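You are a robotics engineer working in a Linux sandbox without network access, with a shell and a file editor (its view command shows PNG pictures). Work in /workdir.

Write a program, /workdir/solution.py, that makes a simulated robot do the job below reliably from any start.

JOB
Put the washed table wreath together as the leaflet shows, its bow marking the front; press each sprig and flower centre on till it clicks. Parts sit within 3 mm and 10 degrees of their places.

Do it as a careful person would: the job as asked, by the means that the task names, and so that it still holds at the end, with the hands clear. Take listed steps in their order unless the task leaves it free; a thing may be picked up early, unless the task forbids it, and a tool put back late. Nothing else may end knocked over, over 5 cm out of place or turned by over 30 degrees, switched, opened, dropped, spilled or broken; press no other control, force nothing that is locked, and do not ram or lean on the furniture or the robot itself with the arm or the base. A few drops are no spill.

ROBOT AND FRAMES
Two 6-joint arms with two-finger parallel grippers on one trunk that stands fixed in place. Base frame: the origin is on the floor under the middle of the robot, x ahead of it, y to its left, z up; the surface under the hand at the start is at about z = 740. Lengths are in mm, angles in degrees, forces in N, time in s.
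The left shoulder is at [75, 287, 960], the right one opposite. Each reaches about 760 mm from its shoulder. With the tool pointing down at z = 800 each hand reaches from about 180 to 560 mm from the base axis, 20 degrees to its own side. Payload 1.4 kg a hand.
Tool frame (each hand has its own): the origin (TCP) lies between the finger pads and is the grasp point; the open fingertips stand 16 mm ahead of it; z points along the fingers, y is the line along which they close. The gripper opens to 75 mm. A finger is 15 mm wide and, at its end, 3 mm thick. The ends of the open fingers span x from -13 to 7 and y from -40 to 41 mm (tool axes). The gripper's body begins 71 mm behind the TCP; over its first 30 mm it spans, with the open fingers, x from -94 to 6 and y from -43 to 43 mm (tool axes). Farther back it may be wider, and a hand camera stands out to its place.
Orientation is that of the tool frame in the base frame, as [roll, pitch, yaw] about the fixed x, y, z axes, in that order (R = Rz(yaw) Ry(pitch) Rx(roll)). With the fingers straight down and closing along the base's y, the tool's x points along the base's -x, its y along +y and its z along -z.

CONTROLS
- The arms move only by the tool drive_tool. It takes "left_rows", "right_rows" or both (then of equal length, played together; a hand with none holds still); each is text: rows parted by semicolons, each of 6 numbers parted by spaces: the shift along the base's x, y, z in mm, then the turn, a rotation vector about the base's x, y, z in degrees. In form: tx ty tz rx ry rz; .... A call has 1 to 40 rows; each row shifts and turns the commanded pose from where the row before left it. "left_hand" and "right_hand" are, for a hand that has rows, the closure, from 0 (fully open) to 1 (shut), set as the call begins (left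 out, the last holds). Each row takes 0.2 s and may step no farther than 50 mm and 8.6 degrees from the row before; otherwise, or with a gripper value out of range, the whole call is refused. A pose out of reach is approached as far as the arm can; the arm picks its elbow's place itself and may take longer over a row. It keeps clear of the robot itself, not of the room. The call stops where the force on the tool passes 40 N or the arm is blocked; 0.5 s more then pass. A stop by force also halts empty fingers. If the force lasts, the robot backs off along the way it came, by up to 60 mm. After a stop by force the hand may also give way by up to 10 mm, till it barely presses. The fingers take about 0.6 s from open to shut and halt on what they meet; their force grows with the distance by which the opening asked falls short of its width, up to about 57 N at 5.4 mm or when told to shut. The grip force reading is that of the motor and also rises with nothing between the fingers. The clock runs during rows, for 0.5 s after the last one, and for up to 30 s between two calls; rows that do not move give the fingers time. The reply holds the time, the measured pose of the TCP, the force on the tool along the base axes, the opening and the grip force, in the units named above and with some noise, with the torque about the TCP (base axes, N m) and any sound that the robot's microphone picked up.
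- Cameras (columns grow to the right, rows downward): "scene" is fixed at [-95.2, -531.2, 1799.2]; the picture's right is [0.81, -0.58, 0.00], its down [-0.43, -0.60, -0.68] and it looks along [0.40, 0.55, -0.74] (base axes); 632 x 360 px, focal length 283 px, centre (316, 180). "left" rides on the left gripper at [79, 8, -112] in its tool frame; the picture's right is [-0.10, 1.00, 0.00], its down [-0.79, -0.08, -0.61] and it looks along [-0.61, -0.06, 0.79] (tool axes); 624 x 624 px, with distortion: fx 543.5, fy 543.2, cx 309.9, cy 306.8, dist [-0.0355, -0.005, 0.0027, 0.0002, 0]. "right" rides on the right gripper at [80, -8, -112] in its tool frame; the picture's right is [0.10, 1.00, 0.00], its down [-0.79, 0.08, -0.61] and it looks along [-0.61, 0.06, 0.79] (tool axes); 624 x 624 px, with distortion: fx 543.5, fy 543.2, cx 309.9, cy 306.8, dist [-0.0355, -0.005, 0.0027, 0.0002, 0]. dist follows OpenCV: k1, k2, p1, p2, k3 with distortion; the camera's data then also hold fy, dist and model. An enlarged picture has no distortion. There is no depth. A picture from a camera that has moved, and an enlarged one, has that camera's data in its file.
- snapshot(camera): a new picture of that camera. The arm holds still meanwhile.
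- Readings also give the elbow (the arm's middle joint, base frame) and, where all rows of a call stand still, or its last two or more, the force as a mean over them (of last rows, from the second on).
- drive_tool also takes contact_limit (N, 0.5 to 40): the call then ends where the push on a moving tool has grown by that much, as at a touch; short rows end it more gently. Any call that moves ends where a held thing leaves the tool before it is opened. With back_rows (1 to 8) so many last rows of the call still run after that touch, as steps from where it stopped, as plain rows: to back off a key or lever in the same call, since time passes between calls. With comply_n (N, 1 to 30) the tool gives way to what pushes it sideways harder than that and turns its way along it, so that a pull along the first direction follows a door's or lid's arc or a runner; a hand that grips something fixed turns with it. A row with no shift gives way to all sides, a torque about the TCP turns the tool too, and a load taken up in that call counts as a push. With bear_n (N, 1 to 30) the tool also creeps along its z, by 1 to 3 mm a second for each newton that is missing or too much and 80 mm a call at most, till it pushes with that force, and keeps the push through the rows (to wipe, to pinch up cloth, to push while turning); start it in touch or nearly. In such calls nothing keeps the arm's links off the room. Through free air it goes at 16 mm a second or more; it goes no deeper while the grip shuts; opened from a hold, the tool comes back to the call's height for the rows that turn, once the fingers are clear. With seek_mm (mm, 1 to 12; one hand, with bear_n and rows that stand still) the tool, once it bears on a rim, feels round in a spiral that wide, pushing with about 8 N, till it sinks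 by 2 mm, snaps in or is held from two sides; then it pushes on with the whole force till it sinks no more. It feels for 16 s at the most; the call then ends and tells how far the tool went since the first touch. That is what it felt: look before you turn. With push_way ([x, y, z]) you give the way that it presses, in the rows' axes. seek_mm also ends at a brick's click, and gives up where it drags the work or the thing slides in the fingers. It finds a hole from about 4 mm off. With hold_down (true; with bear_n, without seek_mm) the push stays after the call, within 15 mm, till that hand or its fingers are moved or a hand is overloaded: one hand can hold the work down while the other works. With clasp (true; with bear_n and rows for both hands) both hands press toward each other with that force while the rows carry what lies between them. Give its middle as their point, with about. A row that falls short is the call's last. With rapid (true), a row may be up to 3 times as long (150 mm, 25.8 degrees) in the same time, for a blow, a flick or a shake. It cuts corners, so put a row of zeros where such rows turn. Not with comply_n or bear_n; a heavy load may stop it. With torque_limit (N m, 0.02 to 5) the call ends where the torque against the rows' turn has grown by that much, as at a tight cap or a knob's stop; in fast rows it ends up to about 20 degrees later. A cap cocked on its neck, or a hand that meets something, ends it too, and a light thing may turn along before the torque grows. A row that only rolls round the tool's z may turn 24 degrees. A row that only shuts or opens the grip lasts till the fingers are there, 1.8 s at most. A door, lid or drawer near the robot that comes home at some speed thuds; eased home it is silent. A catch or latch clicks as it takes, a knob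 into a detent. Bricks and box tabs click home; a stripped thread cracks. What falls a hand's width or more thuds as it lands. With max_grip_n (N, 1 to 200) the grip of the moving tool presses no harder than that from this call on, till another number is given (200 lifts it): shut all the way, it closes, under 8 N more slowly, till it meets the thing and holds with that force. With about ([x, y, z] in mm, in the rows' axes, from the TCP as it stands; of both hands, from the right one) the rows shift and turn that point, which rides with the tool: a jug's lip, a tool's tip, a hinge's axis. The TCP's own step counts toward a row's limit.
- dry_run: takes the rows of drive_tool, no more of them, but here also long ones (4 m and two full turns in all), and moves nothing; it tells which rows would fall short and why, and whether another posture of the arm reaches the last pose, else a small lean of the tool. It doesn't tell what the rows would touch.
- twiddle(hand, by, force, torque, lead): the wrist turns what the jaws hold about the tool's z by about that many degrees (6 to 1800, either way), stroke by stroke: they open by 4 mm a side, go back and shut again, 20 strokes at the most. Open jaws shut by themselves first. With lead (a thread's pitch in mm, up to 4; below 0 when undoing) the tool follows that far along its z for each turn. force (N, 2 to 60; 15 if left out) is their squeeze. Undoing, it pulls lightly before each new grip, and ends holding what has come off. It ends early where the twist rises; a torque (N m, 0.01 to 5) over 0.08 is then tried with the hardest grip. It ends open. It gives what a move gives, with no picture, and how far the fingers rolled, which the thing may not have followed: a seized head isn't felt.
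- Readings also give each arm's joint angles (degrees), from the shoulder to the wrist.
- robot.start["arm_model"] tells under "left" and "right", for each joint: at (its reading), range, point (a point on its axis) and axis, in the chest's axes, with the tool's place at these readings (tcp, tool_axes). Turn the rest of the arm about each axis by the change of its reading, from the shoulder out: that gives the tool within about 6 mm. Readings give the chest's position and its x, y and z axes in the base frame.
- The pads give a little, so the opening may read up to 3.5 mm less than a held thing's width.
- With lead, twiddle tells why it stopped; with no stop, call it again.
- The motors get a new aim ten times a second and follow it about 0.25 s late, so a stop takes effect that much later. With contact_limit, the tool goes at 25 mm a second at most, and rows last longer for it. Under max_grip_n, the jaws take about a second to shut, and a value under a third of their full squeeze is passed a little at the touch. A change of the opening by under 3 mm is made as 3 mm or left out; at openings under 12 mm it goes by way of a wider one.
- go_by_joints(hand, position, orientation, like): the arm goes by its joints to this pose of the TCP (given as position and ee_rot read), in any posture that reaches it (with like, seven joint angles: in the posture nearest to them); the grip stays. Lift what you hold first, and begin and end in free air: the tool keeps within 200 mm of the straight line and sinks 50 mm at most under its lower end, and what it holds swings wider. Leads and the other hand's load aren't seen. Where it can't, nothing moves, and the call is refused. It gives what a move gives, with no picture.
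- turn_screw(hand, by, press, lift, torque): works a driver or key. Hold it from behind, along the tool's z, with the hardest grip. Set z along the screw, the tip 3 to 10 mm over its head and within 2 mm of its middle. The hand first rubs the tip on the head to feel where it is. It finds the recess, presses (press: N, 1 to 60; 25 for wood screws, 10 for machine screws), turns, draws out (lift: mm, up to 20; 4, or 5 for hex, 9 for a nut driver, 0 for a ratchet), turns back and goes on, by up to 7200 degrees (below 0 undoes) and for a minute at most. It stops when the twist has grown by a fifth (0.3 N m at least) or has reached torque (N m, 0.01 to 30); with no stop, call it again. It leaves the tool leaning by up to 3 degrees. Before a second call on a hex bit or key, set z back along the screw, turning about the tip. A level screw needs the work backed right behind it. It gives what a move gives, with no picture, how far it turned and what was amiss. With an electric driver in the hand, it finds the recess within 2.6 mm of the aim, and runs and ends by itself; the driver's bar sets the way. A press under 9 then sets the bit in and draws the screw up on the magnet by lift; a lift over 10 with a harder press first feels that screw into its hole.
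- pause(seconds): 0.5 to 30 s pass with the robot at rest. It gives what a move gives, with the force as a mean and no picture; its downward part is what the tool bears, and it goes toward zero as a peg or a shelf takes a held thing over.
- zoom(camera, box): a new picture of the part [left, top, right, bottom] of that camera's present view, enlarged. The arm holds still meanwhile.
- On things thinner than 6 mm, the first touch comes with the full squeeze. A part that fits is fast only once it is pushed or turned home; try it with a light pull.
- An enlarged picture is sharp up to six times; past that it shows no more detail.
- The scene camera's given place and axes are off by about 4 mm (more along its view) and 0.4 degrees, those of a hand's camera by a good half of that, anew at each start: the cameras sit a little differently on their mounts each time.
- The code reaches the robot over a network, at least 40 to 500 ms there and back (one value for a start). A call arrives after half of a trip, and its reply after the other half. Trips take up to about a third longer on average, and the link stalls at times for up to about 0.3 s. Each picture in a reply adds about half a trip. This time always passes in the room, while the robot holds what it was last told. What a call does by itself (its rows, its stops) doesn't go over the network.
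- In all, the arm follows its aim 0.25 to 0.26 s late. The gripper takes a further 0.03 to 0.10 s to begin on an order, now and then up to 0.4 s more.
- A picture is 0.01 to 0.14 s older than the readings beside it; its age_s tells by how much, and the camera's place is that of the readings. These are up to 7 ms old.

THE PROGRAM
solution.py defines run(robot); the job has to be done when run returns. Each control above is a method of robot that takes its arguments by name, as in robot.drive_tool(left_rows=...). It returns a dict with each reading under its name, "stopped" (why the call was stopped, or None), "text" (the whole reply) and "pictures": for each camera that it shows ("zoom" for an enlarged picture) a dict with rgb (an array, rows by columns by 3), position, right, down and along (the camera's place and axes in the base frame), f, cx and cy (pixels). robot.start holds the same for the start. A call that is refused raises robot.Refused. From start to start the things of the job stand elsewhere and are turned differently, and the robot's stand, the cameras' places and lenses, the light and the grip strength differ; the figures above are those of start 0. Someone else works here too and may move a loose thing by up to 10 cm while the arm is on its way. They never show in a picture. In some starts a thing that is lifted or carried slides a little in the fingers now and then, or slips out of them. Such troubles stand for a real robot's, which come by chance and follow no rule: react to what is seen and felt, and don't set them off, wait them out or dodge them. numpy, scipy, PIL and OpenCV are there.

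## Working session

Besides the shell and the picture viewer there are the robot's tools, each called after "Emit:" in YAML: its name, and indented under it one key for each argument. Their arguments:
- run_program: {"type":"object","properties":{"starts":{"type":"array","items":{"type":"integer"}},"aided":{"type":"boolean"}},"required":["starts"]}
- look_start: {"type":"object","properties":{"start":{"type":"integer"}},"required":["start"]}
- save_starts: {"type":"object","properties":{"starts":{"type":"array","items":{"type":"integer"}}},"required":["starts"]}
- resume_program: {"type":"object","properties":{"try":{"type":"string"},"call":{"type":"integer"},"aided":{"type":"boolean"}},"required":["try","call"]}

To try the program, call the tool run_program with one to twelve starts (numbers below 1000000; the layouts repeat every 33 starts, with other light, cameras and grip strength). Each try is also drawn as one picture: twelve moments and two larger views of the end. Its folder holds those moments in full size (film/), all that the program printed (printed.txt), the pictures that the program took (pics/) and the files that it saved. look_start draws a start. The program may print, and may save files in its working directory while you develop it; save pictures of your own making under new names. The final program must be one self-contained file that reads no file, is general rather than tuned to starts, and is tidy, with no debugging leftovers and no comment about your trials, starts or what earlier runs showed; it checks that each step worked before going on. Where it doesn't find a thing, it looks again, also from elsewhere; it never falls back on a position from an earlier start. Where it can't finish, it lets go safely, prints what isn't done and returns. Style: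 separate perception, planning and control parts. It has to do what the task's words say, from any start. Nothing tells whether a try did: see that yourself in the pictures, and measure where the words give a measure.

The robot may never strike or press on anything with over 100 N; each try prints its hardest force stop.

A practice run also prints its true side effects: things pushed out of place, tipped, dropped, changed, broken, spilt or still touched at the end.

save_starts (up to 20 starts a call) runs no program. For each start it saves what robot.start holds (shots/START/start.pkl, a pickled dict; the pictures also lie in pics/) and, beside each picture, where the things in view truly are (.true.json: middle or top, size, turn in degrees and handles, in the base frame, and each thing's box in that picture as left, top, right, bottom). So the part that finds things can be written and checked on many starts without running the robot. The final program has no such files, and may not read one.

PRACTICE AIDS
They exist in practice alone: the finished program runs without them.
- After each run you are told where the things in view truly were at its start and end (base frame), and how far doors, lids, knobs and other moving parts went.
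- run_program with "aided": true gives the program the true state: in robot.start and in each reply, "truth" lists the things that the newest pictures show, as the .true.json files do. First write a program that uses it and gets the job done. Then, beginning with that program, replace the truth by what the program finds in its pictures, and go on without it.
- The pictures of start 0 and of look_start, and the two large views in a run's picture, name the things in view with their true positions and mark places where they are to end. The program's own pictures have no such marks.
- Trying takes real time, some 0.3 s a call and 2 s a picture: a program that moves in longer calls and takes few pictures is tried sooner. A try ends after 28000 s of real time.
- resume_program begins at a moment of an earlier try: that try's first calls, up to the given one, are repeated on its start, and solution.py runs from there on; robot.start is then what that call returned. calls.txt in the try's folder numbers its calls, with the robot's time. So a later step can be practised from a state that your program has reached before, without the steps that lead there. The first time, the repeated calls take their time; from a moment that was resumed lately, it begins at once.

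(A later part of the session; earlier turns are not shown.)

```bash
cd /workdir && cat src/40_parts.py
```

```text
# ======================================================================================
# PERCEPTION: the loose parts, the trays, and what else stands on the table
# ======================================================================================

FOLIAGE = hoops((19, 15), (24, 6), (28, 17), (37, 17), (40, 6), (46, 14), (54, 8))
TUBE = hoops((2, 4.5), (8, 4.5), count=5)
PETALS = hoops((4, 12), (4, 18), (4, 22), count=12)
GROUND = ("wood", "grey", "cream")
OWN_COLOURS = {"leaf": ("leaf", "tube"), "berry": ("dark", "red"), "pink": ("pink",), "purple": ("purple",),
               "centre": ("yellow",), "candle": ("amber", "yellow", "wood")}

# What each part looks like: points in its frame, their colours, and their weight.
LOOKS = {
    "leaf": [(FOLIAGE, OWN_COLOURS["leaf"], 0.8), (hoops((66, 8)), OWN_COLOURS["leaf"], -0.05)],
    "berry": [(FOLIAGE, OWN_COLOURS["berry"], 0.8), (hoops((56, 5)), ("red",), 0.2)],
    "pink": [(PETALS, ("pink",), 1.0), (hoops((4, 30), count=12), ("pink",), -0.4)],
    "purple": [(PETALS, ("purple",), 1.0), (hoops((4, 30), count=12), ("purple",), -0.4)],
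    "centre": [(hoops((2, 7), (8, 8), (14, 7)), ("yellow",), 1.1), (hoops((4, 20), count=12), COLOURS[1:], -0.6),
               (hoops((4, 20), count=12), GROUND, 0.6)],
    "candle": [(hoops((96, 2), (101, 2), count=4), OWN_COLOURS["candle"], 0.7), (hoops((90, 17), (90, 22), count=10), ("cream", "grey"), 0.25),
               (hoops((90, 15), count=10), OWN_COLOURS["candle"], -0.8), (hoops((25, 18), (50, 18), (75, 18)), ("cream",), 0.3)],
}

# How each part can rest: the tilt of its axis, and the height of its middle over the floor.
RESTS = {"sprig": ((0, 30.5), (90, 15.5)), "flower": ((0, 14.0), (0, 4.0)), "centre": ((0, 8.0),), "candle": ((0, 53.5),)}


def resting_frames(family, values):
    """Frames from rows of: the middle's x, y and z, the axis' bearing, and its tilt."""
    rotation = turn(Z, values[..., 3]) @ turn(Y, values[..., 4])
    return pose(values[..., :3] - rotation[..., 2] * SHAPES[family][-1][1] / 2, rotation)


def likeness(evidence, kind, frames):
    """How well a part in each of these frames would explain the pictures (up to about 1)."""
    total = sum(weight * evidence.mean_share(apply(frames, points), names) for points, names, weight in LOOKS[kind])
    if FAMILY[kind] == "sprig":
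        total += np.where(frames[:, 2, 2] > 0.7, 0.08, 0.35 * evidence.mean_share(apply(frames, TUBE), ("tube",)))
    return total


def climb(score, start, spread, rounds=7, count=70, lean=False):
    """The values near the start that score best, found by sampling ever more narrowly, or else along the ridge that shows."""
    rng, best, spread = np.random.default_rng(0), np.array(start, float), np.diag(np.array(spread, float))
    for _ in range(rounds):
        steps = rng.normal(size=(count // 2, len(best))) @ spread
        trials = best + np.vstack([steps, -steps, 0 * best])
        good = trials[np.argsort(score(trials))[-count // 9:]]
        spread = np.linalg.cholesky(0.3 * spread.T @ spread + 0.7 * (good - best).T @ (good - best) / len(good)).T if lean else 0.72 * spread
        best = good.mean(0)
    return best, float(score(best[None])[0])


class SprigMatch:
    """The likeness of a sprig in given frames, made keener: its crown's outline has to take in the
    whole patch of its colours and no ground, and the tube of one that lies has to stick out."""

    SIDES = heading(np.arange(0.0, 360, 15))[:, :2].T
    NECK = np.array([(side * aside, height) for aside, height in ((3.5, 3), (3.5, 9), (10, 9), (10, 12.5), (3, -4)) for side in (-1, 1)])
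    UP = 0.15

    def __init__(self, evidence, kind):
        worths = np.array([1.0 if name in OWN_COLOURS[kind] else -0.5 * (name in GROUND) for name in COLOURS], np.float32)
        worths[CODE["tube"]] = 0.2
        self.evidence, self.kind = evidence, kind
        self.sums = [np.cumsum(cv2.GaussianBlur(worths[labels], (0, 0), 1.5), 1) for labels in evidence.labels]

    def covered(self, view, sums, frames):
        """The worth of all that lies within the crown's outline, in square millimetres."""
        pixels = view.project(apply(frames, CROWN)).astype(np.float32)
        corners = np.take_along_axis(pixels, (pixels @ self.SIDES).argmax(1)[..., None], 1)
        steps = np.repeat((np.roll(corners, -1, 1) - corners) / 4, 4, 1)
        at = corners[:, :1] + np.cumsum(steps, 1) - steps / 2
        rises = steps[..., 1] * ((at[..., 1] > 0) & (at[..., 1] < len(sums) - 1))
        return (cv2.remap(sums, at, None, cv2.INTER_LINEAR, borderMode=cv2.BORDER_REPLICATE) * rises).sum(1) / view.scale(frames[0, :3, 3])**2

    def neck(self, frames):
        """How much the lower end looks like a bare tube, in the pictures that show it from the side:
        the first four points of the neck are green, and the others are clear of the sprig."""
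        total, weights, axes = 0.0, 0.1, frames[:, None, :3, 2]
        for index, view in enumerate(self.evidence.views):
            across = np.cross(axes, unit(frames[:, None, :3, 3] - view.eye))
            pixels = view.project(frames[:, None, :3, 3] + self.NECK[:, :1] * unit(across) + self.NECK[:, 1:] * axes).astype(np.float32)
            green, own, seen = (cv2.remap(self.evidence.mask(index, names), pixels, None, cv2.INTER_LINEAR)
                                for names in (OWN_COLOURS["leaf"], OWN_COLOURS[self.kind], COLOURS[1:]))
            weight = norm(across[:, 0])**6 * seen.mean(1)
            total, weights = total + weight * (green[:, :4].mean(1) * (1 - own[:, 4:].mean(1)))**4, weights + weight
        return total / weights

    def __call__(self, frames):
        crown = sum(self.covered(view, sums, frames) for view, sums in zip(self.evidence.views, self.sums)) / max(len(self.sums), 1)
        return likeness(self.evidence, self.kind, frames) + crown / 3200 + np.where(frames[:, 2, 2] > 0.7, self.UP, 0.7 * self.neck(frames))


def fit_rests(match, family, near, floor, reach):
    """For the ways in which such a part can rest: frames near this spot that match best, and how well."""
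    found, steps = [], np.linspace(-reach, reach, 5)
    for tilt, height in RESTS[family]:
        def score(values):
            strain = ((values[:, 2] - floor - height) / 2.5)**2 + ((values[:, 4] - tilt) / 5)**2
            return match(resting_frames(family, values)) - 0.01 * strain
        starts = []
        for yaws in np.arange(0, 360, 20).reshape(6, 3) if tilt else [[0]]:
            trials = np.stack(grid(near[0] + steps, near[1] + steps, [floor + height], yaws, [tilt]), 1)
            worths = score(trials)
            starts.append((worths.max(), trials[worths.argmax()]))
        for _, start in sorted(starts, key=lambda pair: -pair[0])[:4]:
            values, worth = climb(score, start, (4, 4, 2, 10 * bool(tilt), 3 * bool(tilt)))
            found.append((resting_frames(family, values), worth))
    return found


def refit(views, part, world, others, reach):
    """The part's frame as the pictures have it, and its likeness; its neighbours are left out of them.
    How it rests is judged by its earlier pictures too."""
    near = [other for other in others + world.fitted if other is not part and norm(other.middle - part.middle) < 120]
    present, earlier = (Evidence(pictures).without(near) for pictures in (views, part.views))
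    match, recall = (SprigMatch(evidence, part.kind) if part.family == "sprig" else partial(likeness, evidence, part.kind) for evidence in (present, earlier))
    fits = fit_rests(match, part.family, part.middle, world.floor(part.middle), reach)
    frame, _ = max(fits, key=lambda fit: fit[1] + 0.7 * recall(fit[0][None])[0])
    return frame, likeness(present, part.kind, frame[None])[0]


def level_cells(area, cell, height):
    return np.stack(np.meshgrid(np.arange(*area[0], cell), np.arange(*area[1], cell), [height], indexing="ij"), -1)[:, :, 0]


def apart(part, others):
    """Whether the part can lie where it does, given the others."""
    return all(norm(part.middle - other.middle) > 0.85 * (part.radius + other.radius)
               and norm(part.frame[:3, 3] - other.frame[:3, 3]) > 11 for other in others)


def likeliest(worths, count, present):
    """Of the guessed parts with their worths: at most so many that can lie there together, and are worth the most."""
    guesses = [part for part in sorted(worths, key=worths.get, reverse=True) if apart(part, present)]

    def completed(chosen):
        for part in guesses:
            chosen += [part] if len(chosen) < count and apart(part, chosen) else []
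        return chosen
    return max((completed([part]) for part in guesses), key=lambda chosen: sum(worths[part]**3 for part in chosen), default=[])


def heat_map(evidence, kind, cells):
    """For each cell of the floor, how much it looks as if such a part were there."""
    def share(level, names, size):
        return cv2.blur(evidence.share(cells + level * Z, names), (size, size))
    own = OWN_COLOURS[kind]
    if kind == "candle":
        return share(98, own, 2) * share(90, ("cream", "grey"), 13)**2
    if kind == "centre":
        return share(6, own, 4) * share(0, GROUND, 15)
    return share(10, own, 11) if FAMILY[kind] == "flower" else np.maximum(share(14, own, 9), share(40, own, 9))


def find_parts(evidence, wanted, area, world):
    """The likeliest parts in the area (ranges of x and y), at most the wanted number of each kind."""
    cells, found = level_cells(area, 3.0, TRAY_Z), []
    in_reach = np.hypot(cells[..., 0] - SHOULDER[0], np.abs(cells[..., 1]) - SHOULDER[1]) < REACH
    for kind, count in wanted.items():
        heat, family, worths, peaks = heat_map(evidence, kind, cells) * in_reach, FAMILY[kind], {}, 0
        while count and heat.max() > 0.25 and peaks < 2 * count + 5:
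            near = cells[np.unravel_index(heat.argmax(), heat.shape)]
            fits = fit_rests(partial(likeness, evidence, kind), family, near, world.floor(near), 18.0 if family == "sprig" else 6.0)
            fits = [(Part(kind, frame), worth) for frame, worth in sorted(fits, key=lambda fit: -fit[1])]
            best, peaks = fits[0][0], peaks + (fits[0][1] > 0.5)
            heat[(norm((cells - near)[..., :2]) < best.radius + 6) | (norm((cells - best.middle)[..., :2]) < best.radius + 12)] = 0
            for part, worth in (fit for fit in fits if fit[1] > 0.5):
                sightings = evidence.count(apply(part.frame[None], LOOKS[kind][0][0]), COLOURS[1:])[1].mean()
                worths[part] = worth * min(1, (sightings + 1) / 3)
        kept = likeliest(worths, count, world.fitted + world.loose)
        found += kept
        if kind == "candle":
            evidence = evidence.without(kept)
    for part in found + [part for part in found if part.family == "sprig"]:
        views = [view for view in evidence.views if view.inside(view.project(part.middle))]
        part.frame, part.views = refit(views, part, world, found + world.loose, 16.0 if part.family == "sprig" else 2.0)[0], views
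    return found


def find_wreath(evidence, world):
    """The ring after it has been moved, by its pale plate, its bow, its pegs and what is on it; None if it isn't seen."""
    pale, filled = ("grey", "cream"), [seat for step in world.steps for seat in step if seat.filled]
    rounds = ((hoops((PLATE_TOP, 48), (PLATE_TOP, 60), (PLATE_TOP, 114), count=24), 1.0),
              (hoops((RING_TOP, 80), (RING_TOP, 96), (TABLE_Z, 130), count=24), -1.0))
    pegs = np.array([(x, y, level) for x, y, low, high, _ in world.bare_pegs() for level in np.arange(low + 2, high, 4)] or [RING_TOP * Z])

    def frames(values):
        return pose(values[:, :3], turn(Z, values[:, 3]))

    def plate(values):
        return sum(weight * evidence.mean_share(apply(frames(values), points), pale) for points, weight in rounds)

    def score(values):
        rings = frames(values)
        parts = sum(likeness(evidence, seat.kind, seat.frame(rings)) for seat in filled) / max(len(filled), 4)
        return (plate(values) + parts + evidence.mean_share(apply(rings, BOW), ("red",)) / 2
                + evidence.mean_share(apply(rings, pegs), ("leaf", "tube", "dark")) / 2 + rings[:, :3, 0] @ world.ring[:3, 0] / 20)
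    steps = np.arange(-120, 121, 5.0)
    trials = np.stack(grid(world.ring[0, 3] + steps, world.ring[1, 3] + steps, [0], [0]), 1)
    trials = trials[plate(trials).argmax()] + np.stack(grid((-4, 0, 4), (-4, 0, 4), [0], np.arange(0, 360, 2.5)), 1)
    values, worth = climb(score, trials[score(trials).argmax()], (3, 3, 0, 2))
    return frames(values[None])[0] if worth > 0.8 else None


def looks_empty(views, seat, world):
    """Whether the pictures show the place of the seat's part, and no such part there."""
    points, names, _ = LOOKS[seat.kind][0]
    hits, seen = Evidence(views).count(apply(seat.frame(world.ring)[None], points), names)
    return seen.mean() > 0.3 and hits.sum() < 0.25 * seen.sum()


def rectangle(half, step=12.0):
    """Points along a rectangle's sides, without its corners."""
    x, y = (np.arange(-size + 18, size - 17, step) for size in half)
    return np.array([(a, side * half[1], 0) for a in x for side in (-1, 1)] + [(side * half[0], b, 0) for b in y for side in (-1, 1)])


def find_tray(evidence, area):
    """The frame of the grey tray in the area, with x along it and away from the robot; None if there is none."""
    def score(values, band):
        frames = pose(values[:, :3], turn(Z, values[:, 3]))
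        inner, outer = apply(frames, rectangle(TRAY_HALF - band)), apply(frames, rectangle(TRAY_HALF + band))
        return evidence.mean_share(inner, ("grey", "cream")) - evidence.mean_share(outer, ("grey", "cream")) / 2 + evidence.mean_share(outer, ("wood",)) / 2

    cells = level_cells(area, 6.0, RIM_TOP)
    grey = evidence.share(cells, ("grey", "cream")) - evidence.share(cells, ("wood",))
    trials = []
    for yaw in np.arange(0, 180, 4):
        kernel = np.zeros((71, 71), np.float32)
        for band in (-9, 9):
            spots = np.round(rectangle(TRAY_HALF + band, 5.0) @ turn(Z, yaw).T / 6).astype(int) + 35
            kernel[spots[:, 0], spots[:, 1]] = -np.sign(band)
        fit = cv2.filter2D(grey, -1, kernel / np.abs(kernel).sum(), borderType=cv2.BORDER_CONSTANT)
        trials.append((fit.max(), np.r_[cells[np.unravel_index(fit.argmax(), fit.shape)], yaw]))
    values = climb(lambda v: score(v, 5.0), max(trials, key=lambda pair: pair[0])[1], (5, 5, 3, 2), 5)[0]
    values, worth = climb(lambda v: score(v, 2.0), values, (2, 2, 2, 0.7), 5)
    return pose(values[:3] * [1, 1, 0], turn(Z, (values[3] + 90) % 180 - 90)) if worth > 0.55 else None


def find_clutter(evidence, area, world):
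    """Where the table is bare, and columns for all that stands on it and is not known."""
    cell = 10.0
    cells = level_cells(area, cell, TABLE_Z)
    wood, seen = evidence.count(cells, ("wood",))
    flat = cells.reshape(-1, 3)
    known = np.min([solid.distance(flat) for solid in world.floors()[1:] + world.fixtures() + world.part_solids()], 0).reshape(wood.shape) < 30
    foreign = (seen > 0.5) & (wood < 0.25 * seen) & (wood < 0.9) & ~known & (cells[..., 0] > world.ring[0, 3] - 100)
    foreign = cv2.morphologyEx(foreign.astype(np.uint8), cv2.MORPH_OPEN, np.ones((3, 3), np.uint8), borderType=cv2.BORDER_REPLICATE) > 0
    heights = np.zeros(wood.shape)
    for level in np.arange(0.0, 270, 30):
        foreign &= evidence.count(cells + level * Z, ("wood",))[0] < 0.9
        heights[foreign] = level + 30
    columns = []
    for i, j in np.ndindex(len(cells) // 2, cells.shape[1] // 2):
        height = heights[2 * i:2 * i + 2, 2 * j:2 * j + 2].max()
        if height:
            columns.append(Solid(pose(cells[2 * i, 2 * j] + [5, 5, height / 2]), (10, 10, height / 2)))
    return flat[((wood > 0.8 * seen) & (seen > 0.9)).ravel()], columns
```

```bash
cd /workdir && cat src/50_routes.py; cat dev.py
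```

```text
# ======================================================================================
# PLANNING: routes through free air, and places to look from
# ======================================================================================

class NoWay(Exception):
    """A step can't be planned, or didn't go as planned."""


class Dropped(NoWay):
    """A part has left the fingers."""

    def __init__(self, part):
        super().__init__(f"a {part.kind} part slipped out of the fingers")
        self.part = part


class Moved(NoWay):
    """A part isn't where it was last seen."""

    def __init__(self, part):
        super().__init__(f"a {part.kind} part is no longer where it was seen")
        self.part = part


TRAVEL_GAP = 14.0
ORIENTATIONS = tool_down(*grid(np.arange(0, 360, 15), np.arange(-30, 76, 12.5), np.arange(-30, 31, 15)))


def gaps_at(arm, joints, solids, width=None, limit=25.0):
    """How far the arm stays from the solids in each of these postures."""
    centres, radii = arm.balls(joints, arm.width if width is None else width, loaded=True)
    return np.minimum(clearance(centres, radii, solids, limit), arm.own_gap(joints) + TRAVEL_GAP)


def joint_line(first, second, step=2.0):
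    count = int(np.ceil(np.abs(second - first).max() / step)) + 1
    return first + (second - first) * np.linspace(0, 1, count + 1)[1:, None]


def travel(first, second):
    """A measure for the length of a move between postures."""
    return norm((second - first) * [1, 1, 0.8, 0.6, 0.5, 0.4])


def lifted(arm, joints):
    """Postures above this one, some of them drawn in toward the shoulder."""
    tool = arm.tool_at(joints)
    up, back = grid((35, 70, 110, 160), (0, 40, 90))
    higher = arm.solve(shifted(tool, up[:, None] * Z - back[:, None] * unit((tool[:3, 3] - arm.kinematics.base) * [1, 1, 0])))
    return list(higher[arm.margin(higher) > 2]) + [joints + [0, -step, 0, 0, 0, 0] for step in (8, 18)]


class Passage:
    """The free air for one arm between two postures. Only close to an end, and only toward
    a group of solids that is near at that end, may the way be tighter than usual."""

    def __init__(self, arm, goal, groups):
        self.arm, self.ends, self.groups = arm, np.array([arm.joints, goal]), groups
        self.tightest, self.known = self.gaps(self.ends) - 1.0, {}

    def gaps(self, joints):
        balls = self.arm.balls(joints, self.arm.width, loaded=True)
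        return np.stack([clearance(*balls, solids, TRAVEL_GAP) for solids in self.groups] + [self.arm.own_gap(joints) + TRAVEL_GAP], -1)

    def free(self, first, second):
        key = frozenset((first.tobytes(), second.tobytes()))
            postures = joint_line(first, second)
            away = np.maximum(travel(postures[:, None], self.ends) - 8, 0)
            self.known[key] = (self.gaps(postures) >= (self.tightest + away[..., None]).min(1).clip(max=TRAVEL_GAP)).all()

    def plain_route(self):
        """Postures to pass, the goal last: straight if that is free, else over the top; None if both are blocked."""
        start, goal = self.ends
        if self.free(start, goal):
            return [goal]
        home, outs, ins = self.arm.home, lifted(self.arm, start), lifted(self.arm, goal)
        routes = [[via] for via in outs + ins + [home]] + [[a, b] for a in outs + [home] for b in ins + [home]]
        routes = [[start] + route + [goal] for route in routes + [[a, home, b] for a in outs for b in ins]]
        routes.sort(key=lambda route: sum(map(travel, route, route[1:])) + 5 * len(route))
        return next((route[1:] for route in routes if all(map(self.free, route, route[1:]))), None)

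    def winding_route(self):
        """A route found by growing trees of random steps from both ends till they meet; None if they don't."""
        rng, trees = np.random.default_rng(0), [[[end]] for end in self.ends]

        def nearest(tree, joints):
            return min(tree, key=lambda branch: travel(branch[-1], joints))
        for side in (0, 1) * 400:
            wish = (self.ends[side] + self.arm.home) / 2 + 35 * rng.normal(size=6)
            branch = nearest(trees[side], wish)
            step = branch[-1] + (wish - branch[-1]) * rng.uniform(4, 16) / travel(branch[-1], wish)
            if self.arm.margin(step) > 2 and self.free(branch[-1], step):
                trees[side].append(branch + [step])
                if self.free(step, nearest(trees[1 - side], step)[-1]):
                    return self.shortened(nearest(trees[0], step) + nearest(trees[1], step)[::-1])
        return None

    def shortened(self, route):
        kept = [0]
        while kept[-1] < len(route) - 1:
            kept.append(next(index for index in range(len(route) - 1, 0, -1) if self.free(route[kept[-1]], route[index])))
        return [route[index] for index in kept[1:]]


def viewpoints(arm, target, distances, solids, rows=(-130,), gap=TRAVEL_GAP + 4):
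    """Free postures whose camera has the target at these distances and picture rows; also the cameras."""
    distance, row = grid(distances, rows)
    sights = unit(np.c_[0 * row, row, np.full(len(row), 543.0)]) * distance[:, None]
    spots = apply(arm.mount, sights)
    tools = pose(target - np.einsum("oij,sj->osi", ORIENTATIONS, spots), ORIENTATIONS[:, None]).reshape(-1, 4, 4)
    joints = arm.solve(tools)
    joints = joints[arm.margin(joints) > 4]
    joints = joints[gaps_at(arm, joints, solids, limit=gap + 1) > gap]
    return joints, arm.tool_at(joints) @ arm.mount


def elevation(cameras, target):
    return 90 - angle_between(cameras[..., :3, 3] - target, Z)


def in_short_order(start, postures):
    """The postures in an order that needs little travel."""
    left, ordered = list(postures), []
    while left:
        start = left.pop(int(np.argmin([travel(start, joints) for joints in left])))
        ordered.append(start)
    return ordered


def varied_views(arm, ring, solids, count):
    """Postures that see the ring and differ from each other as much as they can."""
    middle = apply(ring, RING_TOP * Z)
    joints, cameras = viewpoints(arm, middle, (250, 310, 380), solids, rows=(-110,), gap=28)
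    joints = joints[(elevation(cameras, middle) > 33) & (arm.margin(joints) > 9) & (np.abs(joints[:, 4] - 90) < 42)]
    chosen = [joints[norm(joints - joints.mean(0)).argmin()]]
    while len(chosen) < count:
        chosen.append(joints[np.min([norm((joints - c) * [1.5, 1, 1, 1, 1, 0.6]) for c in chosen], 0).argmax()])
    return chosen


def seen_by(cameras, points, open_fingers=True):
    """For each hand camera and each point, whether it shows the point beside or between the fingers."""
    local = apply(inverse(cameras), points)
    across, down = np.abs(local[..., 0] / local[..., 2]), local[..., 1] / local[..., 2]
    return (local[..., 2] > 0) & (down > -0.5) & (((across < 0.5) & (down < -0.2)) | (open_fingers & (across < 0.17) & (down < 0.25)))


def close_views(arm, part, over, solids):
    """Postures near the one over a part that see it from above, and from half-way up and another side."""
    joints, cameras = viewpoints(arm, part.middle, (200, 260), solids, rows=(-120,))
    if not len(joints):
        return []
    rise, way = elevation(cameras, part.middle), travel(joints, over) / 2
    change = angle_between(cameras[:, :3, 3] - part.middle, apply(arm.tool_at(over), arm.mount[:3, 3]) - part.middle)
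    return [joints[np.argmin(way + np.abs(rise - 48) - np.minimum(change, 45))], joints[np.argmin(way - rise)]]


def covering_views(arm, cells, solids, most, distances=(270, 350, 440)):
    """Postures from which the cells are all seen steeply, if they can be, and twice."""
    aims = cells[np.linspace(0, len(cells) - 1, min(len(cells), 14)).astype(int)]
    joints, cameras = map(np.concatenate, zip(*[viewpoints(arm, aim, distances, solids, rows=(-190,)) for aim in aims]))
    sight = cameras[:, None, :3, 3] - cells
    worth = seen_by(cameras, cells, not arm.held) * np.clip(unit(sight)[..., 2] - 0.45, 0, 0.45) * np.clip(380 / norm(sight), 0, 1)
    worth *= (1 - np.abs(joints[:, 4] - 90) / 250 - np.abs(joints[:, 5]) / 900)[:, None]
    lacking, chosen = np.ones(len(cells)), []
    while len(chosen) < most:
        best = int((worth @ lacking**2).argmax())
        if chosen and worth[best] @ lacking**2 < 0.004 * len(cells):
            break
        chosen.append(joints[best])
        lacking *= 1 - 1.6 * worth[best]
        worth[norm(cameras[:, :3, 3] - cameras[best, :3, 3]) < 50] = 0
    return in_short_order(arm.joints, chosen)


def side_views(helper, holder, target, solids, world, count):
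    """Postures from which the helper sees the lower end of what the holder holds, from differing sides."""
    mouth, radius, is_sprig = holder.held.frame[:3, 3], holder.held.shape[0][2], holder.held.family == "sprig"
    joints, cameras = viewpoints(helper, (mouth + target) / 2, (190, 260, 340), solids, rows=(-150,))
    low = np.abs(elevation(cameras, mouth) - 25) < 23
    joints, eyes, rise = joints[low], cameras[low, :3, 3], elevation(cameras[low], mouth)
    if not len(joints):
        return []
    blinds = [solid for part in world.fitted for solid in part.solids()]
    greens = [solid for part in world.fitted + world.loose if is_sprig and part.kind == "leaf" for solid in part.solids(8.0)]

    def sight_gap(point, start):
        lines = point + unit(eyes - point)[:, None] * np.arange(start, 150, 5.0)[:, None]
        return np.minimum(clearance(lines, 0.0, blinds, 6.0), ball_gap(lines, np.zeros(lines.shape[1]), *holder.balls(holder.joints, holder.width)))
    behind = mouth + unit(mouth - eyes)[:, None] * np.arange(0, 500, 12.0)[:, None]
    costs = (strain(helper, joints) + norm(eyes - mouth) / 120 + ((rise - 17) / (10 if is_sprig else 18))**2 + travel(helper.joints, joints) / 80
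             + np.clip(4 - sight_gap(mouth, radius + 3), 0, 6) * 2 + np.clip(3 - sight_gap(target, 8), 0, 3)
             + np.clip(4 - clearance(behind, 0.0, greens, 6.0), 0, 8) / 3)
    sides, chosen = [bearing(holder.tool[:3, 0] if abs(holder.tool[2, 0]) < 0.9 else holder.tool[:3, 2])], []
    for _ in range(count):
        alike = np.cos(np.radians(bearing(eyes - mouth) - sides[-1]))**2
        best = (costs + 6 * alike).argmin()
        if chosen and (alike[best] > 0.7 or costs[best] > 14):
            break
        chosen.append(joints[best])
        sides.append(bearing(eyes[best] - mouth))
    return chosen


def run_up(arm, tool, pivot, rise):
    """Gives postures for heights over a pose. On the way down the tool turns a little about the pivot,
    so that every joint keeps moving."""
    def postures(heights, turns):
        return arm.solve(pose(pivot + heights[:, None] * Z, from_rotvec(turns * heights[:, None] / rise)) @ pose(-pivot) @ tool)
    turns = np.stack(grid(*[np.linspace(-0.32, 0.32, 7) * rise] * 3), 1)
    starts = postures(np.full(len(turns), rise), turns)
    moves = np.abs(starts - arm.solve(tool))
    worth = np.minimum(moves / (rise / 8), 1).min(1) - 0.2 * moves.max(1) / rise - 0.1 * norm(turns) / rise
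    best = turns[np.where(arm.margin(starts) > 0.5, worth, -9).argmax()]
    return lambda *heights: postures(np.linspace(*heights), best)


# ---- development hooks (not part of the final program)
import pickle, time, traceback
np.set_printoptions(precision=1, suppress=True, linewidth=200)
DEV = dict(views=[], calls=[], notes=[])
def note(*a):
    line = ' '.join(str(x) for x in a); DEV['notes'].append(line); open('notes.txt', 'a').write(line + '\n')
class Spy:
    def __init__(s, robot): s.robot = robot; s.start = robot.start; s.Refused = robot.Refused; s.n = 0; s.truth = robot.start.get('truth'); DEV['spy'] = s
    def __getattr__(s, name):
        def call(**kw):
            r = getattr(s.robot, name)(**kw); s.n += 1; s.last = r; DEV['time'] = r.get('time_s', DEV.get('time', 0))
            if r.get('truth'): s.truth = r['truth']
            ex = {k: v for k, v in r.items() if k not in ('stopped', 'text', 'time_s', 'truth', 'pictures', 'stops so far', 'head pan, tilt') and not k.startswith(('left_', 'right_', 'chest')) and 'joints allow' not in k}
            if name == 'drive_tool' and (ex or r['stopped']) and ex != {'heard': 'snap'}: note('      ! call', s.n, [f.name for f in traceback.extract_stack()[-7:-2] if f.name not in ('w', 'follow', 'drive')], str(ex or r['stopped'])[:330])
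            DEV['calls'].append((s.n, name, {k: v for k, v in r.items() if k not in ('pictures', 'truth', 'text')}))
            return r
        return call
_look = Driver.look
def look(self, arm, *a, **k):
    v = _look(self, arm, *a, **k)
    pic = dict(next(iter(self.robot.last['pictures'].values()))); pic['rgb'] = cv2.imencode('.png', np.ascontiguousarray(pic['rgb']))[1]
    who = [f.name for f in traceback.extract_stack()[:-1] if f.name not in ('w', 'pictures_from', '<listcomp>', 'look_over')][-1]
    DEV['views'].append(dict(n=self.robot.n, who=who, hand=arm.hand, pic=pic, pose=v.pose, joints=v.joints, truth=self.robot.last.get('truth'), seat=DEV.get('seat'),
        arms={x.hand: dict(tool=x.tool, joints=x.joints, width=x.width, held=x.held and x.held.kind, in_hand=x.in_hand, hold=x.hold and (x.hold.width, x.hold.height, x.hold.pitch, x.hold.point, x.hold.cost, x.hold.lean)) for x in self.arms}, ring=self.world.ring,
        loose=[(p.kind, p.frame) for p in self.world.loose], filled=[[s.filled for s in st] for st in self.world.steps]))
    return v
Driver.look = look
def hs(h): return f"h{h.height:.0f}p{h.pitch}a{h.point[1]:.0f}" + (f"L{h.lean}" if h.lean else "")
def wrap(cls, name, before=None, after=None):
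    f = getattr(cls, name) if cls else globals()[name]
    def w(*a, **k):
        b = before(*a, **k) if before else None
        try: r = f(*a, **k)
        except NoWay as e:
            if not getattr(e, 'told', 0): note('   XX', DEV['spy'].n, name, type(e).__name__, e); e.told = 1
            raise
        if after: after(r, b, *a, **k)
        return r
    setattr(cls, name, w) if cls else globals().__setitem__(name, w)
def true_near(p):
    T = [t for t in (DEV['spy'].truth or []) if 'size' in t]
    if not T: return ''
    t = min(T, key=lambda t: norm(t['centre'] - p.middle)); return f"est-true {p.middle - t['centre'] - DEV.get('off', 0)} tilt {t['tilt']}"
def after_ring(r, b, job):
    T = [t for t in (DEV['spy'].truth or []) if t['name'] == 'wreath ring']
    if T: DEV['off'] = np.r_[job.world.ring[:2, 3] - T[0]['centre'][:2], 0]
    note('ring', job.world.ring[:2, 3], round(bearing(job.world.ring[:3, 0]), 1), 'off', DEV.get('off'))
wrap(Job, 'measure_ring', after=after_ring)
wrap(Job, 'survey', after=lambda r, b, job, *a: note('survey', DEV['spy'].n, dict(Counter(p.kind for p in job.world.loose)), 'trays', len(job.world.trays), 'room', len(job.world.clutter)))
wrap(None, 'plan_errand', after=lambda e, b, *a, **k: note('ERRAND', DEV['spy'].n, f"t{DEV['time']:.0f}", e.part.kind, e.part.middle, 'up' if e.part.upright else 'ly', e.pick.arm.hand[0], hs(e.pick.hold), f"c{e.pick.cost:.0f} o{e.pick.opening}", [hs(m.hold) for m in e.meetings], e.put.arm.hand[0], f"c{e.put.cost:.0f}", 'STAGE' if e.seat is None else ''))
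wrap(Job, 'close_look', before=lambda job, e: e.part.middle, after=lambda r, b, job, e: note('   look', r, e.part.middle - b, true_near(e.part)))
wrap(Job, 'pick_up', after=lambda r, b, job, e: note('   pick', DEV['spy'].n, r, 'w', e.pick.arm.width, r and (e.pick.arm.in_hand[:3, 3] - inverse(e.pick.hold.tools(0.))[:3, 3])))
wrap(Job, 'hand_over', after=lambda r, b, job, m: note('   handed', DEV['spy'].n, 'w', m.taker.width, m.taker.in_hand[:3, 3] - inverse(m.hold.tools(0.))[:3, 3]))
wrap(None, 'locate_held', after=lambda r, b, *a: DEV.update(worth=r[1]))
wrap(Job, 'check_in_hand', before=lambda job, arm, *v: (arm.in_hand, true_near(arm.held)), after=lambda r, b, job, arm, *v: note('   inhand', DEV['spy'].n, round(DEV['worth'], 2), r, b[1], '->', true_near(arm.held), arm.in_hand[:3, 3] - b[0][:3, 3], round(angle_between(arm.in_hand[:3, 2], b[0][:3, 2]), 1)))
def before_aim(job, arm, seat, g): DEV['seat'] = [(i, st.index(seat)) for i, st in enumerate(job.world.steps) if seat in st][0]; return seat.frame(job.world.ring)[:3, 3]
wrap(None, 'locate_ring', after=lambda r, b, v, *a: DEV.update(share=(len(v), round(float(r[1]), 2))))
wrap(Job, 'take_aim', before=before_aim, after=lambda r, b, job, arm, seat, g: note('   aim', DEV['spy'].n, r, DEV['seat'], DEV['share'], 'dseat', seat.frame(job.world.ring)[:2, 3] - b[:2]))
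wrap(Job, 'find_ring_again', before=lambda job, *a: job.world.ring, after=lambda r, b, job, *a: note('REFIND', DEV['spy'].n, (job.world.ring - b)[:2, 3], round(bearing(job.world.ring[:3, 0]) - bearing(b[:3, 0]), 1)))
wrap(Job, 'free_hands')
def guard(job, seats):
    if sum('XX' in n for n in DEV['notes']) > 12 or DEV['time'] > 3000 or max(job.pressed.values(), default=0) > 7: raise SystemError('dev guard')
wrap(Job, 'advance', before=guard)
wrap(Job, 'confirm', after=lambda r, b, job, arm, seat: r or note('   XX confirm', DEV['spy'].n, seat.kind))
wrap(None, 'calibrate', after=lambda r, b, *a: DEV.update(gap=round(r[1], 1)))
wrap(Job, 'sight_ring', after=lambda r, b, *a: note('sight', r is not None, DEV.get('gap')))
wrap(Job, 'let_go', after=lambda r, b, job, arm: note('   XX let_go', DEV['spy'].n, arm.tool[:3, 3]))
wrap(Job, 'take_stock')
def track(job, arm, seat, *a): DEV['track'] = (seat.frame(job.world.ring)[:3, 3], [], arm)
def track_press(job, seat): DEV['track'] = (apply(seat.frame(job.world.ring), SHAPES[FAMILY[seat.kind]][-1][1] * Z), [], None)
_follow = Driver.follow
def follow(self, arm, *a, **k):
    r = _follow(self, arm, *a, **k); t = DEV.get('track'); DEV.setdefault('errs', []).append((self.robot.n, arm.hand, self.servos[arm].goal - arm.joints))
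    if t and (t[2] is None or t[2] is arm):
        at = (arm.held.frame[:3, 3] if arm.held else apply(arm.tool, [6, 0, 16])) - t[0]
        t[1].append(f"[{at[0]:.1f} {at[1]:.1f} {at[2]:.1f}]f{arm.force[2]:.0f}" + ('*' if 'snap' in str(self.robot.last.get('heard')) else '') + ('' if r else '!'))
    return r
Driver.follow = follow
wrap(Job, 'engage', before=track, after=lambda r, b, job, arm, seat, *a: note('   engage', DEV['spy'].n, r, *DEV.pop('track')[1][1:]))
wrap(None, 'plan_presses', after=lambda r, b, seat, *a: DEV.update(pg=r and (lambda g: f"{g.arm.hand[0]} p{g.hold.pitch} c{g.cost:.0f}")(r[DEV['job'].pressed[seat] // 3 % len(r)])))
wrap(Job, 'press_home', before=track_press, after=lambda r, b, job, seat: note('   press', DEV['spy'].n, seat.clicked, seat.filled, DEV['pg'], *DEV.pop('track')[1][-7:-1]))
wrap(Job, 'run_errand')
wrap(Job, 'set_down', after=lambda r, b, job, arm, f, g: note('   set_down', DEV['spy'].n, f[:3, 3], f[:3, 2]))
wrap(Job, 'search_near', after=lambda r, b, job, spot: note('search', DEV['spy'].n, spot, dict(Counter(p.kind for p in job.world.loose)), 'missing', dict(job.world.wanted() - Counter(p.kind for p in job.world.loose))))
_work = Job.work
def work(self):
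    try: _work(self)
    except NoWay: raise
    except Exception: note(traceback.format_exc()[-900:]); print('EXC', traceback.format_exc()[-200:]); raise
Job.work = work
wrap(Passage, 'winding_route', after=lambda r, b, p: note('      ! winding', DEV['spy'].n, p.arm.hand, r and len(r), p.tightest.min(0)))
_init = Job.__init__
def init(self, robot): _init(self, robot); DEV['job'] = self
Job.__init__ = init
_run = run
def run(robot):
    t, w0 = time.process_time(), time.time()
    try: _run(Spy(robot))
    except Exception: note(traceback.format_exc()[-600:]); print('EXC', traceback.format_exc()[-120:])
    finally:
        job = DEV.pop('job'); st = dict(robot.start); spy = DEV.pop('spy'); DEV.pop('track', 0)
        DEV.update(start=st, cal={a.hand: a.errors for a in job.arms}, white={a.hand: a.white for a in job.arms}, ring=job.world.ring)
        pickle.dump(DEV, open('log.pkl', 'wb')); print('cpu', round(time.process_time() - t), 'wall', round(time.time() - w0), 'views', len(DEV['views']), 'calls', spy.n, [sum(s.done for s in st) for st in job.world.steps])
```

```bash
cd /workdir && cat src/55_holds.py
```

```text
# ======================================================================================
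# PLANNING: how to hold a part, hand it over, and bring it to its seat
# ======================================================================================

SPINS = np.arange(0.0, 360.0, 15.0)
RISE = 62.0
HOVER = 50.0
PRESS_RISE = 28.0
BACK_OFF = 60.0
WIDE_OPEN = 75.0


@dataclass(frozen=True)
class Hold:
    """The part's axis, at this height, passes through a point (x, z) between the pads. At pitch 0 the
    fingers come from the part's top, at 90 from its side; leaning by 90 they close on its two ends."""
    width: float
    height: float
    pitch: float
    point: tuple
    cost: float = 0.0
    lean: float = 0.0

    def tools(self, spins):
        """The tool in the part's frame, turned about the part's axis by these angles."""
        rotation = tool_down(spins, self.pitch, self.lean)
        return pose(self.height * Z - rotation @ [self.point[0], 0, self.point[1]], rotation)


class ActualHold:
    """The hold that an arm really has on its part."""

    def __init__(self, arm):
        self.width, self.tool, self.cost = arm.hold.width, inverse(arm.in_hand), 0.0

    def tools(self, spins):
        return pose(rotation=turn(Z, spins)) @ self.tool


def tip_hold(width, tips, pitch, cost):
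    """A hold from above with the fingertips this far over the part's underside."""
    aside = np.clip(pitch / 10, -3, 3)
    return Hold(width, tips + (6.5 - abs(aside)) * abs(np.sin(np.radians(pitch))), pitch, (aside, 16.0), cost + (pitch / 25)**2)


HOLDS = {
    "candle": [Hold(50, 64, pitch, (0, 6), (pitch / 30)**2) for pitch in (0, 15, 30, 45, -15)],
    "flower": [tip_hold(48, tips, pitch, cost) for tips, cost in ((-2, 0), (1.5, 2)) for pitch in (0, 10, 20, 30, 38, 45, -12)],
    "centre": [tip_hold(18, tips, pitch, cost) for tips, cost in ((3.5, 0), (7, 4)) for pitch in (0, 10, 20, 30, 38, 45, -12)],
    "sprig": [Hold(32, height, pitch, (0, 8), cost) for height, cost in ((22, 0), (36, 1), (49, 0)) for pitch in range(-165, 181, 15)],
}

# Ways to fetch a sprig that lies awkwardly: askew, with the very fingertips, or by its two ends.
ROUGH_HOLDS = [Hold(width, 36, side * pitch, (0, ahead), 1 + (lean / 22)**2 + (ahead - 8) / 2, sense * lean)
               for width, lean in ((32, 0), (38, 15), (47, 30), (62, 45)) for sense in ((-1, 1) if lean else (1,))
               for side in (-1, 1) for pitch in (37, 43, 50, 60, 75, 90, 105, 120, 130, 137, 143) for ahead in (8, 13)]
ROUGH_HOLDS += [Hold(61, 30.5, pitch, (0, 9), 4, lean) for lean in (-90, 90) for pitch in (0, 7)]

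# How the shut fingertips stand over a part's top, to press it home.
OVER_TOP = 4.0
PRESSES = {family: [Hold(0, SHAPES[family][-1][1] + OVER_TOP, pitch, (np.sign(pitch) * 6.0, 16.0)) for pitch in (-10, 10, 18, 26, 35)]
           for family in ("sprig", "centre")}


@dataclass
class Grip:
    """An arm's way to take a part from where it rests, or to put it there."""
    arm: Arm
    hold: Hold
    spin: float
    opening: float
    cost: float


def strain(arm, joints):
    """How awkward a posture is."""
    stretch = (np.maximum(0, 40 - joints[..., 2]) / 6)**2
    return np.maximum(0, 20 - arm.margin(joints))**2 / 60 + (joints[..., 5] / 75)**2 + ((joints[..., 4] - 90) / 35)**2 + stretch


def find_grips(arm, frame, holds, world, rise, without=None, slacks=(15, 9)):
    """For each hold, the best way to have the fingers on a part in this frame, coming straight down."""
    tools = frame @ np.concatenate([hold.tools(SPINS) for hold in holds])
    index = np.flatnonzero(tools[:, 2, 2] < -0.35)
    joints = arm.solve(shifted(tools[index, None], np.array([0, 10, 25, rise])[:, None] * Z))
    reachable = arm.margin(joints).min(1, initial=99) > 3
    index, joints = index[reachable], joints[reachable]
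    best, groups = {}, world.groups(without)
    for width in {hold.width for hold in holds}:
        chosen = np.array([holds[i // len(SPINS)].width == width for i in index], bool)
        postures = joints[chosen].reshape(-1, 6)

        def gaps(opening):
            balls = arm.balls(postures, opening)
            return np.array([clearance(*balls, solids, 12.0) for solids in groups] + [arm.own_gap(postures)]).reshape(5, -1, 4).min(2)
        if not chosen.any():
            continue
        shut = gaps(width)
        shut[3] = np.minimum(shut[3], clearance(*arm.balls(joints[chosen, -1], WIDE_OPEN), groups[3], 12.0) + 3)
        for opening in {min(width + slack, WIDE_OPEN) for slack in slacks}:
            floor, fixed, loose, room, own = np.minimum(shut, gaps(opening))
            costs = (strain(arm, joints[chosen]).max(1) + np.maximum(0, 6 - fixed)**2 / 3 + np.maximum(0, 6 - loose)**2 / 4
                     + np.maximum(0, 12 - room)**2 / 10 + np.maximum(0, 1.2 - floor) * 6 + np.maximum(0, 14 - opening + width) / 2)
            for i, cost, fine in zip(index[chosen], costs, (floor > 0.3) & (fixed > -1) & (loose > -6) & (room > 2) & (own > 0)):
                hold = holds[i // len(SPINS)]
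                if fine and (hold not in best or cost + hold.cost < best[hold].cost):
                    best[hold] = Grip(arm, hold, SPINS[i % len(SPINS)], opening, cost + hold.cost)
    return sorted(best.values(), key=lambda grip: grip.cost)


def seat_grips(arm, seat, world, holds=None):
    holds = holds or [hold for hold in HOLDS[FAMILY[seat.kind]] if abs(hold.pitch) < 50 and (hold.height > 40 or hold.width != 32)]
    frame, rise = seat.frame(world.ring), seat.depth + HOVER
    grips = find_grips(arm, frame, holds, world, rise, slacks=(9,))
    for grip in grips:
        tool = frame @ grip.hold.tools(grip.spin)
        margin = arm.margin(arm.solve(np.array([tool, shifted(tool, rise * Z)]))).min()
        grip.cost += (angle_between(tool[:3, 2], -Z) / 36)**4 + 4 * max(0, 9 - margin)
    return sorted(grips, key=lambda grip: grip.cost)


def plan_presses(seat, arms, world):
    """Ways to press on the part on this seat, the best first: near at hand, and with little twist on the joints."""
    frame = seat.frame(world.ring)
    grips = [grip for arm in arms for grip in find_grips(arm, frame, PRESSES[FAMILY[seat.kind]], world, PRESS_RISE, slacks=(0,))]
    for grip in grips:
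        joints = grip.arm.solve(frame @ grip.hold.tools(grip.spin))
        grip.cost += (np.abs(grip.arm.yielding(joints, frame[:3, 3])).max() / 0.2)**2 + travel(grip.arm.joints, joints) / 12
    return sorted(grips, key=lambda grip: grip.cost)


@lru_cache(maxsize=None)
def meeting_gaps(hand, hold, other_hold):
    """For each spin of a second gripper on a part that this hand holds, how far the two stay apart
    while the second comes in open, and while the first lets go and leaves."""
    def balls(hand, tools, width, back):
        centres, radii = gripper_balls(hand, round(width))
        return apply(tools, centres - back * Z), radii
    first, second, other = hold.tools(0.0), other_hold.tools(SPINS), HANDS[1 - HANDS.index(hand)]
    gaps = ball_gap(*balls(hand, first, hold.width, 0), *balls(other, second, other_hold.width, 0))
    near = gaps > 3
    for back in (0, 15, 35) if near.any() else ():
        coming = ball_gap(*balls(hand, first, hold.width, 0), *balls(other, second[near], min(other_hold.width + 18, 75), back))
        going = ball_gap(*balls(hand, first, min(hold.width + 12, 75), back), *balls(other, second[near], other_hold.width, 0))
        gaps[near] = np.min([gaps[near], coming, going], 0)
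    return gaps


def meeting_cost(hand, hold, other_hold):
    if abs(hold.height - other_hold.height) < 18:
        return np.inf
    gap = meeting_gaps(hand, hold, other_hold).max()
    return 6 + max(0, 12 - gap)**2 / 8 if gap > 3.5 else np.inf


@dataclass
class Meeting:
    """Where one hand passes a part to the other."""
    giver: Arm
    taker: Arm
    hold: Hold
    spin: float
    joints: np.ndarray


def plan_meeting(giver, giver_hold, taker, hold, world):
    """A place in the air where both arms reach the part with ease and stay clear of each other."""
    gaps = meeting_gaps(giver.hand, giver_hold, hold)
    spins = np.flatnonzero(gaps > 3.5)
    spots = np.stack(grid((320, 380, 440), (-90, -20, 50, 120), (915, 965, 1020)), 1)
    turns = tool_down(*grid(np.arange(0, 360, 20), np.arange(-15, 106, 15), np.arange(-60, 61, 20)))
    tools = pose(spots[:, None], turns[None]).reshape(-1, 4, 4)
    gives = giver.solve(tools)
    easy = giver.margin(gives) > 8
    tools, gives = tools[easy], gives[easy]
    others = (tools @ inverse(giver_hold.tools(0.0)))[:, None] @ hold.tools(SPINS[spins])
    takes = taker.solve(others)
    costs = (strain(giver, gives) + (tools[:, 2, 3] - 915) / 70)[:, None] + strain(taker, takes) + np.maximum(0, 12 - gaps[spins])**2 / 8
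    solids, back = world.solids(), pose(-BACK_OFF * Z)
    for i, k in zip(*np.unravel_index(np.argsort(np.where(taker.margin(takes) > 8, costs, np.inf), axis=None)[:300], costs.shape)):
        give, take = np.array([gives[i], giver.solve(tools[i] @ back)]), np.array([takes[i, k], taker.solve(others[i, k] @ back)])
        if min(giver.margin(give).min(), taker.margin(take).min()) < 5:
            continue
        links = min(ball_gap(*giver.link_balls(give[0]), *taker.balls(take[0], 50)), ball_gap(*taker.link_balls(take[0]), *giver.balls(give[0], 50)))
        room = gaps_at(taker, take[1:], giver.solids(give[0], giver_hold.width), WIDE_OPEN)[0]
        if links > 15 and room > 5 and min(gaps_at(giver, give, solids, 50, limit=30).min(), gaps_at(taker, take, solids, 50, limit=30).min()) > 22:
            return Meeting(giver, taker, hold, SPINS[spins[k]], gives[i])
    return None


@dataclass
class Errand:
    """A part's way: one hand picks it, it may change hands, and it ends on a seat or on a spare spot of the table."""
    part: Part
    pick: Grip
    meetings: list
    put: Grip
    seat: Seat = None
    spot: np.ndarray = None


def chains(pick, put):
    """Ways from a pick to a put, as (cost, the holds taken in changing hands)."""
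    if pick.arm is put.arm and pick.hold == put.hold:
        return [(pick.cost + put.cost, [])]
    if pick.hold not in HOLDS["sprig"]:
        return []
    hand = pick.arm.hand
    if pick.arm is not put.arm:
        return [(pick.cost + put.cost + meeting_cost(hand, pick.hold, put.hold), [put.hold])]
    other = HANDS[1 - HANDS.index(hand)]
    return [(pick.cost + put.cost + meeting_cost(hand, pick.hold, hold) + meeting_cost(other, hold, put.hold) + 4, [hold, put.hold])
            for hold in HOLDS["sprig"] if hold.height == 22 and abs(hold.pitch) >= 90 and hold.pitch % 30 == 0]


def best_of_each_height(grips, count):
    return [grip for height in {grip.hold.height for grip in grips} for grip in [g for g in grips if g.hold.height == height][:count]]


def plan_picks(part, holds, arms, world, shunned):
    """The best grips on a part; those that have been tried in vain (part, hand, hold) cost more."""
    picks = []
    for arm in arms:
        grips = find_grips(arm, part.frame, holds, world, RISE, part)
        for grip in grips:
            grip.cost += 4 * shunned.count((part, arm.hand, grip.hold)) + sum(entry[0] is part for entry in shunned)
        picks += best_of_each_height(sorted(grips, key=lambda grip: grip.cost), 6)
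    return picks


def plan_errand(parts, seats, arms, world, shunned):
    """The easiest way to bring one of the parts to one of the seats, or at least nearer to that."""
    puts = {seat: [grip for arm in arms for grip in best_of_each_height(seat_grips(arm, seat, world), 3 if seat.kind in ("berry", "leaf") else 5)] for seat in seats}
    options = [(cost, part, pick, holds, put, seat) for part in parts for pick in plan_picks(part, HOLDS[part.family], arms, world, shunned)
               for seat in seats if seat.kind == part.kind for put in puts[seat] for cost, holds in chains(pick, put) if cost < np.inf]
    errands = []
    for cost, part, pick, holds, put, seat in sorted(options, key=lambda option: option[0])[:25]:
        takers = [arms[(arms.index(pick.arm) + k + 1) % 2] for k in range(len(holds))]
        meetings = [plan_meeting(*step, world) for step in zip([pick.arm] + takers, [pick.hold] + holds, takers, holds)]
        if all(meetings):
            errands.append((cost, Errand(part, pick, meetings, put, seat)))
            break
    if not errands or errands[0][0] > 26:
        errands += plan_staging(parts, [put for grips in puts.values() for put in grips], arms, world, shunned)
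    if not errands:
        in_the_way = [other for other in world.loose if other not in parts and min(norm(other.middle - part.middle) for part in parts) < 190]
        errands = plan_staging(in_the_way, None, arms, world, shunned)
    if not errands:
        raise NoWay(f"no way found to bring a {parts[0].kind} part to its place")
    return min(errands, key=lambda pair: pair[0])[1]


def spare_spots(world, arms, count):
    """Free places in the trays and on the bare table between them and the ring, the nearest to these arms first."""
    edges = [apply(tray, rectangle(TRAY_HALF)) for tray in world.trays] + [apply(world.ring, hoops((0, PLATE_RADIUS), count=16))]
    hull = cv2.convexHull(np.vstack(edges)[:, :2].astype(np.float32))
    spots = world.bare[np.array([cv2.pointPolygonTest(hull, spot[:2], True) > 12 for spot in world.bare], bool)]
    spots = spots[cKDTree(world.bare).query_ball_point(spots, 32.0, return_length=True) >= 28]
    inner = np.stack(grid(np.arange(-108, 109, 12), np.arange(-63, 64, 9), [TRAY_Z]), 1)
    spots = np.vstack([spots] + [apply(tray, inner) for tray in world.trays])
    spots = spots[clearance(spots[:, None] + 5 * Z, 0.0, world.fixtures() + world.part_solids(), 40.0) > 34]
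    chosen = []
    for spot in spots[np.argsort(np.max([norm((spots - arm.kinematics.base)[:, :2]) for arm in arms], 0))]:
        if len(chosen) < count and all(norm(spot - other) > 45 for other in chosen):
            chosen.append(spot)
    return chosen


def plan_staging(parts, puts, arms, world, shunned):
    """Ways, with their costs, to set one of the parts down where it is easier to take on to one of the puts.
    Without puts the farthest part is only to be got out of the way."""
    picks = {part: plan_picks(part, HOLDS[part.family] + ROUGH_HOLDS * (not part.upright), arms, world, shunned) for part in parts}
    ranked = sorted(filter(picks.get, parts), key=lambda part: min(grip.cost for grip in picks[part]) if puts else -part.middle[0])
    found, bound = [], np.inf
    for part in ranked[:2 if puts else 1]:
        tilt, height = RESTS[part.family][-1 if part.family in ("sprig", "flower") else 0]
        for spot, yaw in product(spare_spots(world, arms, 7), range(0, 360, 45) if tilt else [0]):
            frame = resting_frames(part.family, np.r_[spot + height * Z, yaw, tilt])
            ways = [(pick.cost + down.cost + 10, pick, down) for arm in arms for own in [[pick for pick in picks[part] if pick.arm is arm]] if own
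                    for down in find_grips(arm, frame, [pick.hold for pick in own], world, RISE, part, (12,)) for pick in own if pick.hold == down.hold]
            cost, pick, down = min(ways, key=lambda way: way[0], default=(np.inf, None, None))
            if cost < bound and puts:
                again = [grip for arm in arms for grip in best_of_each_height(find_grips(arm, frame, HOLDS[part.family], world, RISE, part, (15,)), 3)]
                cost += min((onward for grip in again for put in puts for onward, _ in chains(grip, put)), default=np.inf)
            if cost < bound:
                found, bound = [(cost, Errand(part, pick, [], down, spot=frame))], cost
                if cost < pick.cost + (24 if tilt else 15):
                    return found
    return found


def plan_setting_down(arm, world):
    """A spare spot for what the arm holds, as the part's frame there and the arm's grip.
    If the fingers reach below the part, it is let go a little above the spot."""
    family, options = arm.held.family, []
    for spot in spare_spots(world, [arm], 12):
        for tilt, height in RESTS[family][-1:] if family == "flower" else RESTS[family]:
            for yaw, lift in zip(*grid(range(0, 360, 45) if tilt else [0], (0, 5, 12))):
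                frame = resting_frames(family, np.r_[spot + (height + lift) * Z, yaw, tilt])
                options += [(grip.cost + lift + 12 * (family == "sprig" and not tilt), frame, grip)
                            for grip in find_grips(arm, frame, [ActualHold(arm)], world, RISE, slacks=(12,))]
        if options and min(option[0] for option in options) < 8:
            break
    if not options:
        raise NoWay(f"no spare spot found for a {arm.held.kind} part")
    return min(options, key=lambda option: option[0])[1:]


class Search:
    """Where the seat may be, around the place aimed at, given the spots at which the part didn't go on."""

    def __init__(self, spread, capture):
        self.spots = np.stack(grid(*[np.arange(-7, 7.1, 0.5)] * 2, [0]), 1)
        self.chance = (1 + (norm(self.spots) / spread)**2 / 4)**-3
        self.capture = capture

    def caught(self, spots):
        return 0.92 / (1 + np.exp(np.minimum((norm(self.spots - spots[..., None, :]) - self.capture) / 0.25, 50)))

    def best(self):
        return self.spots[(self.caught(self.spots) @ self.chance).argmax()]

    def missed(self, spot):
        self.chance = self.chance * (1 - self.caught(spot * [1, 1, 0]))
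```

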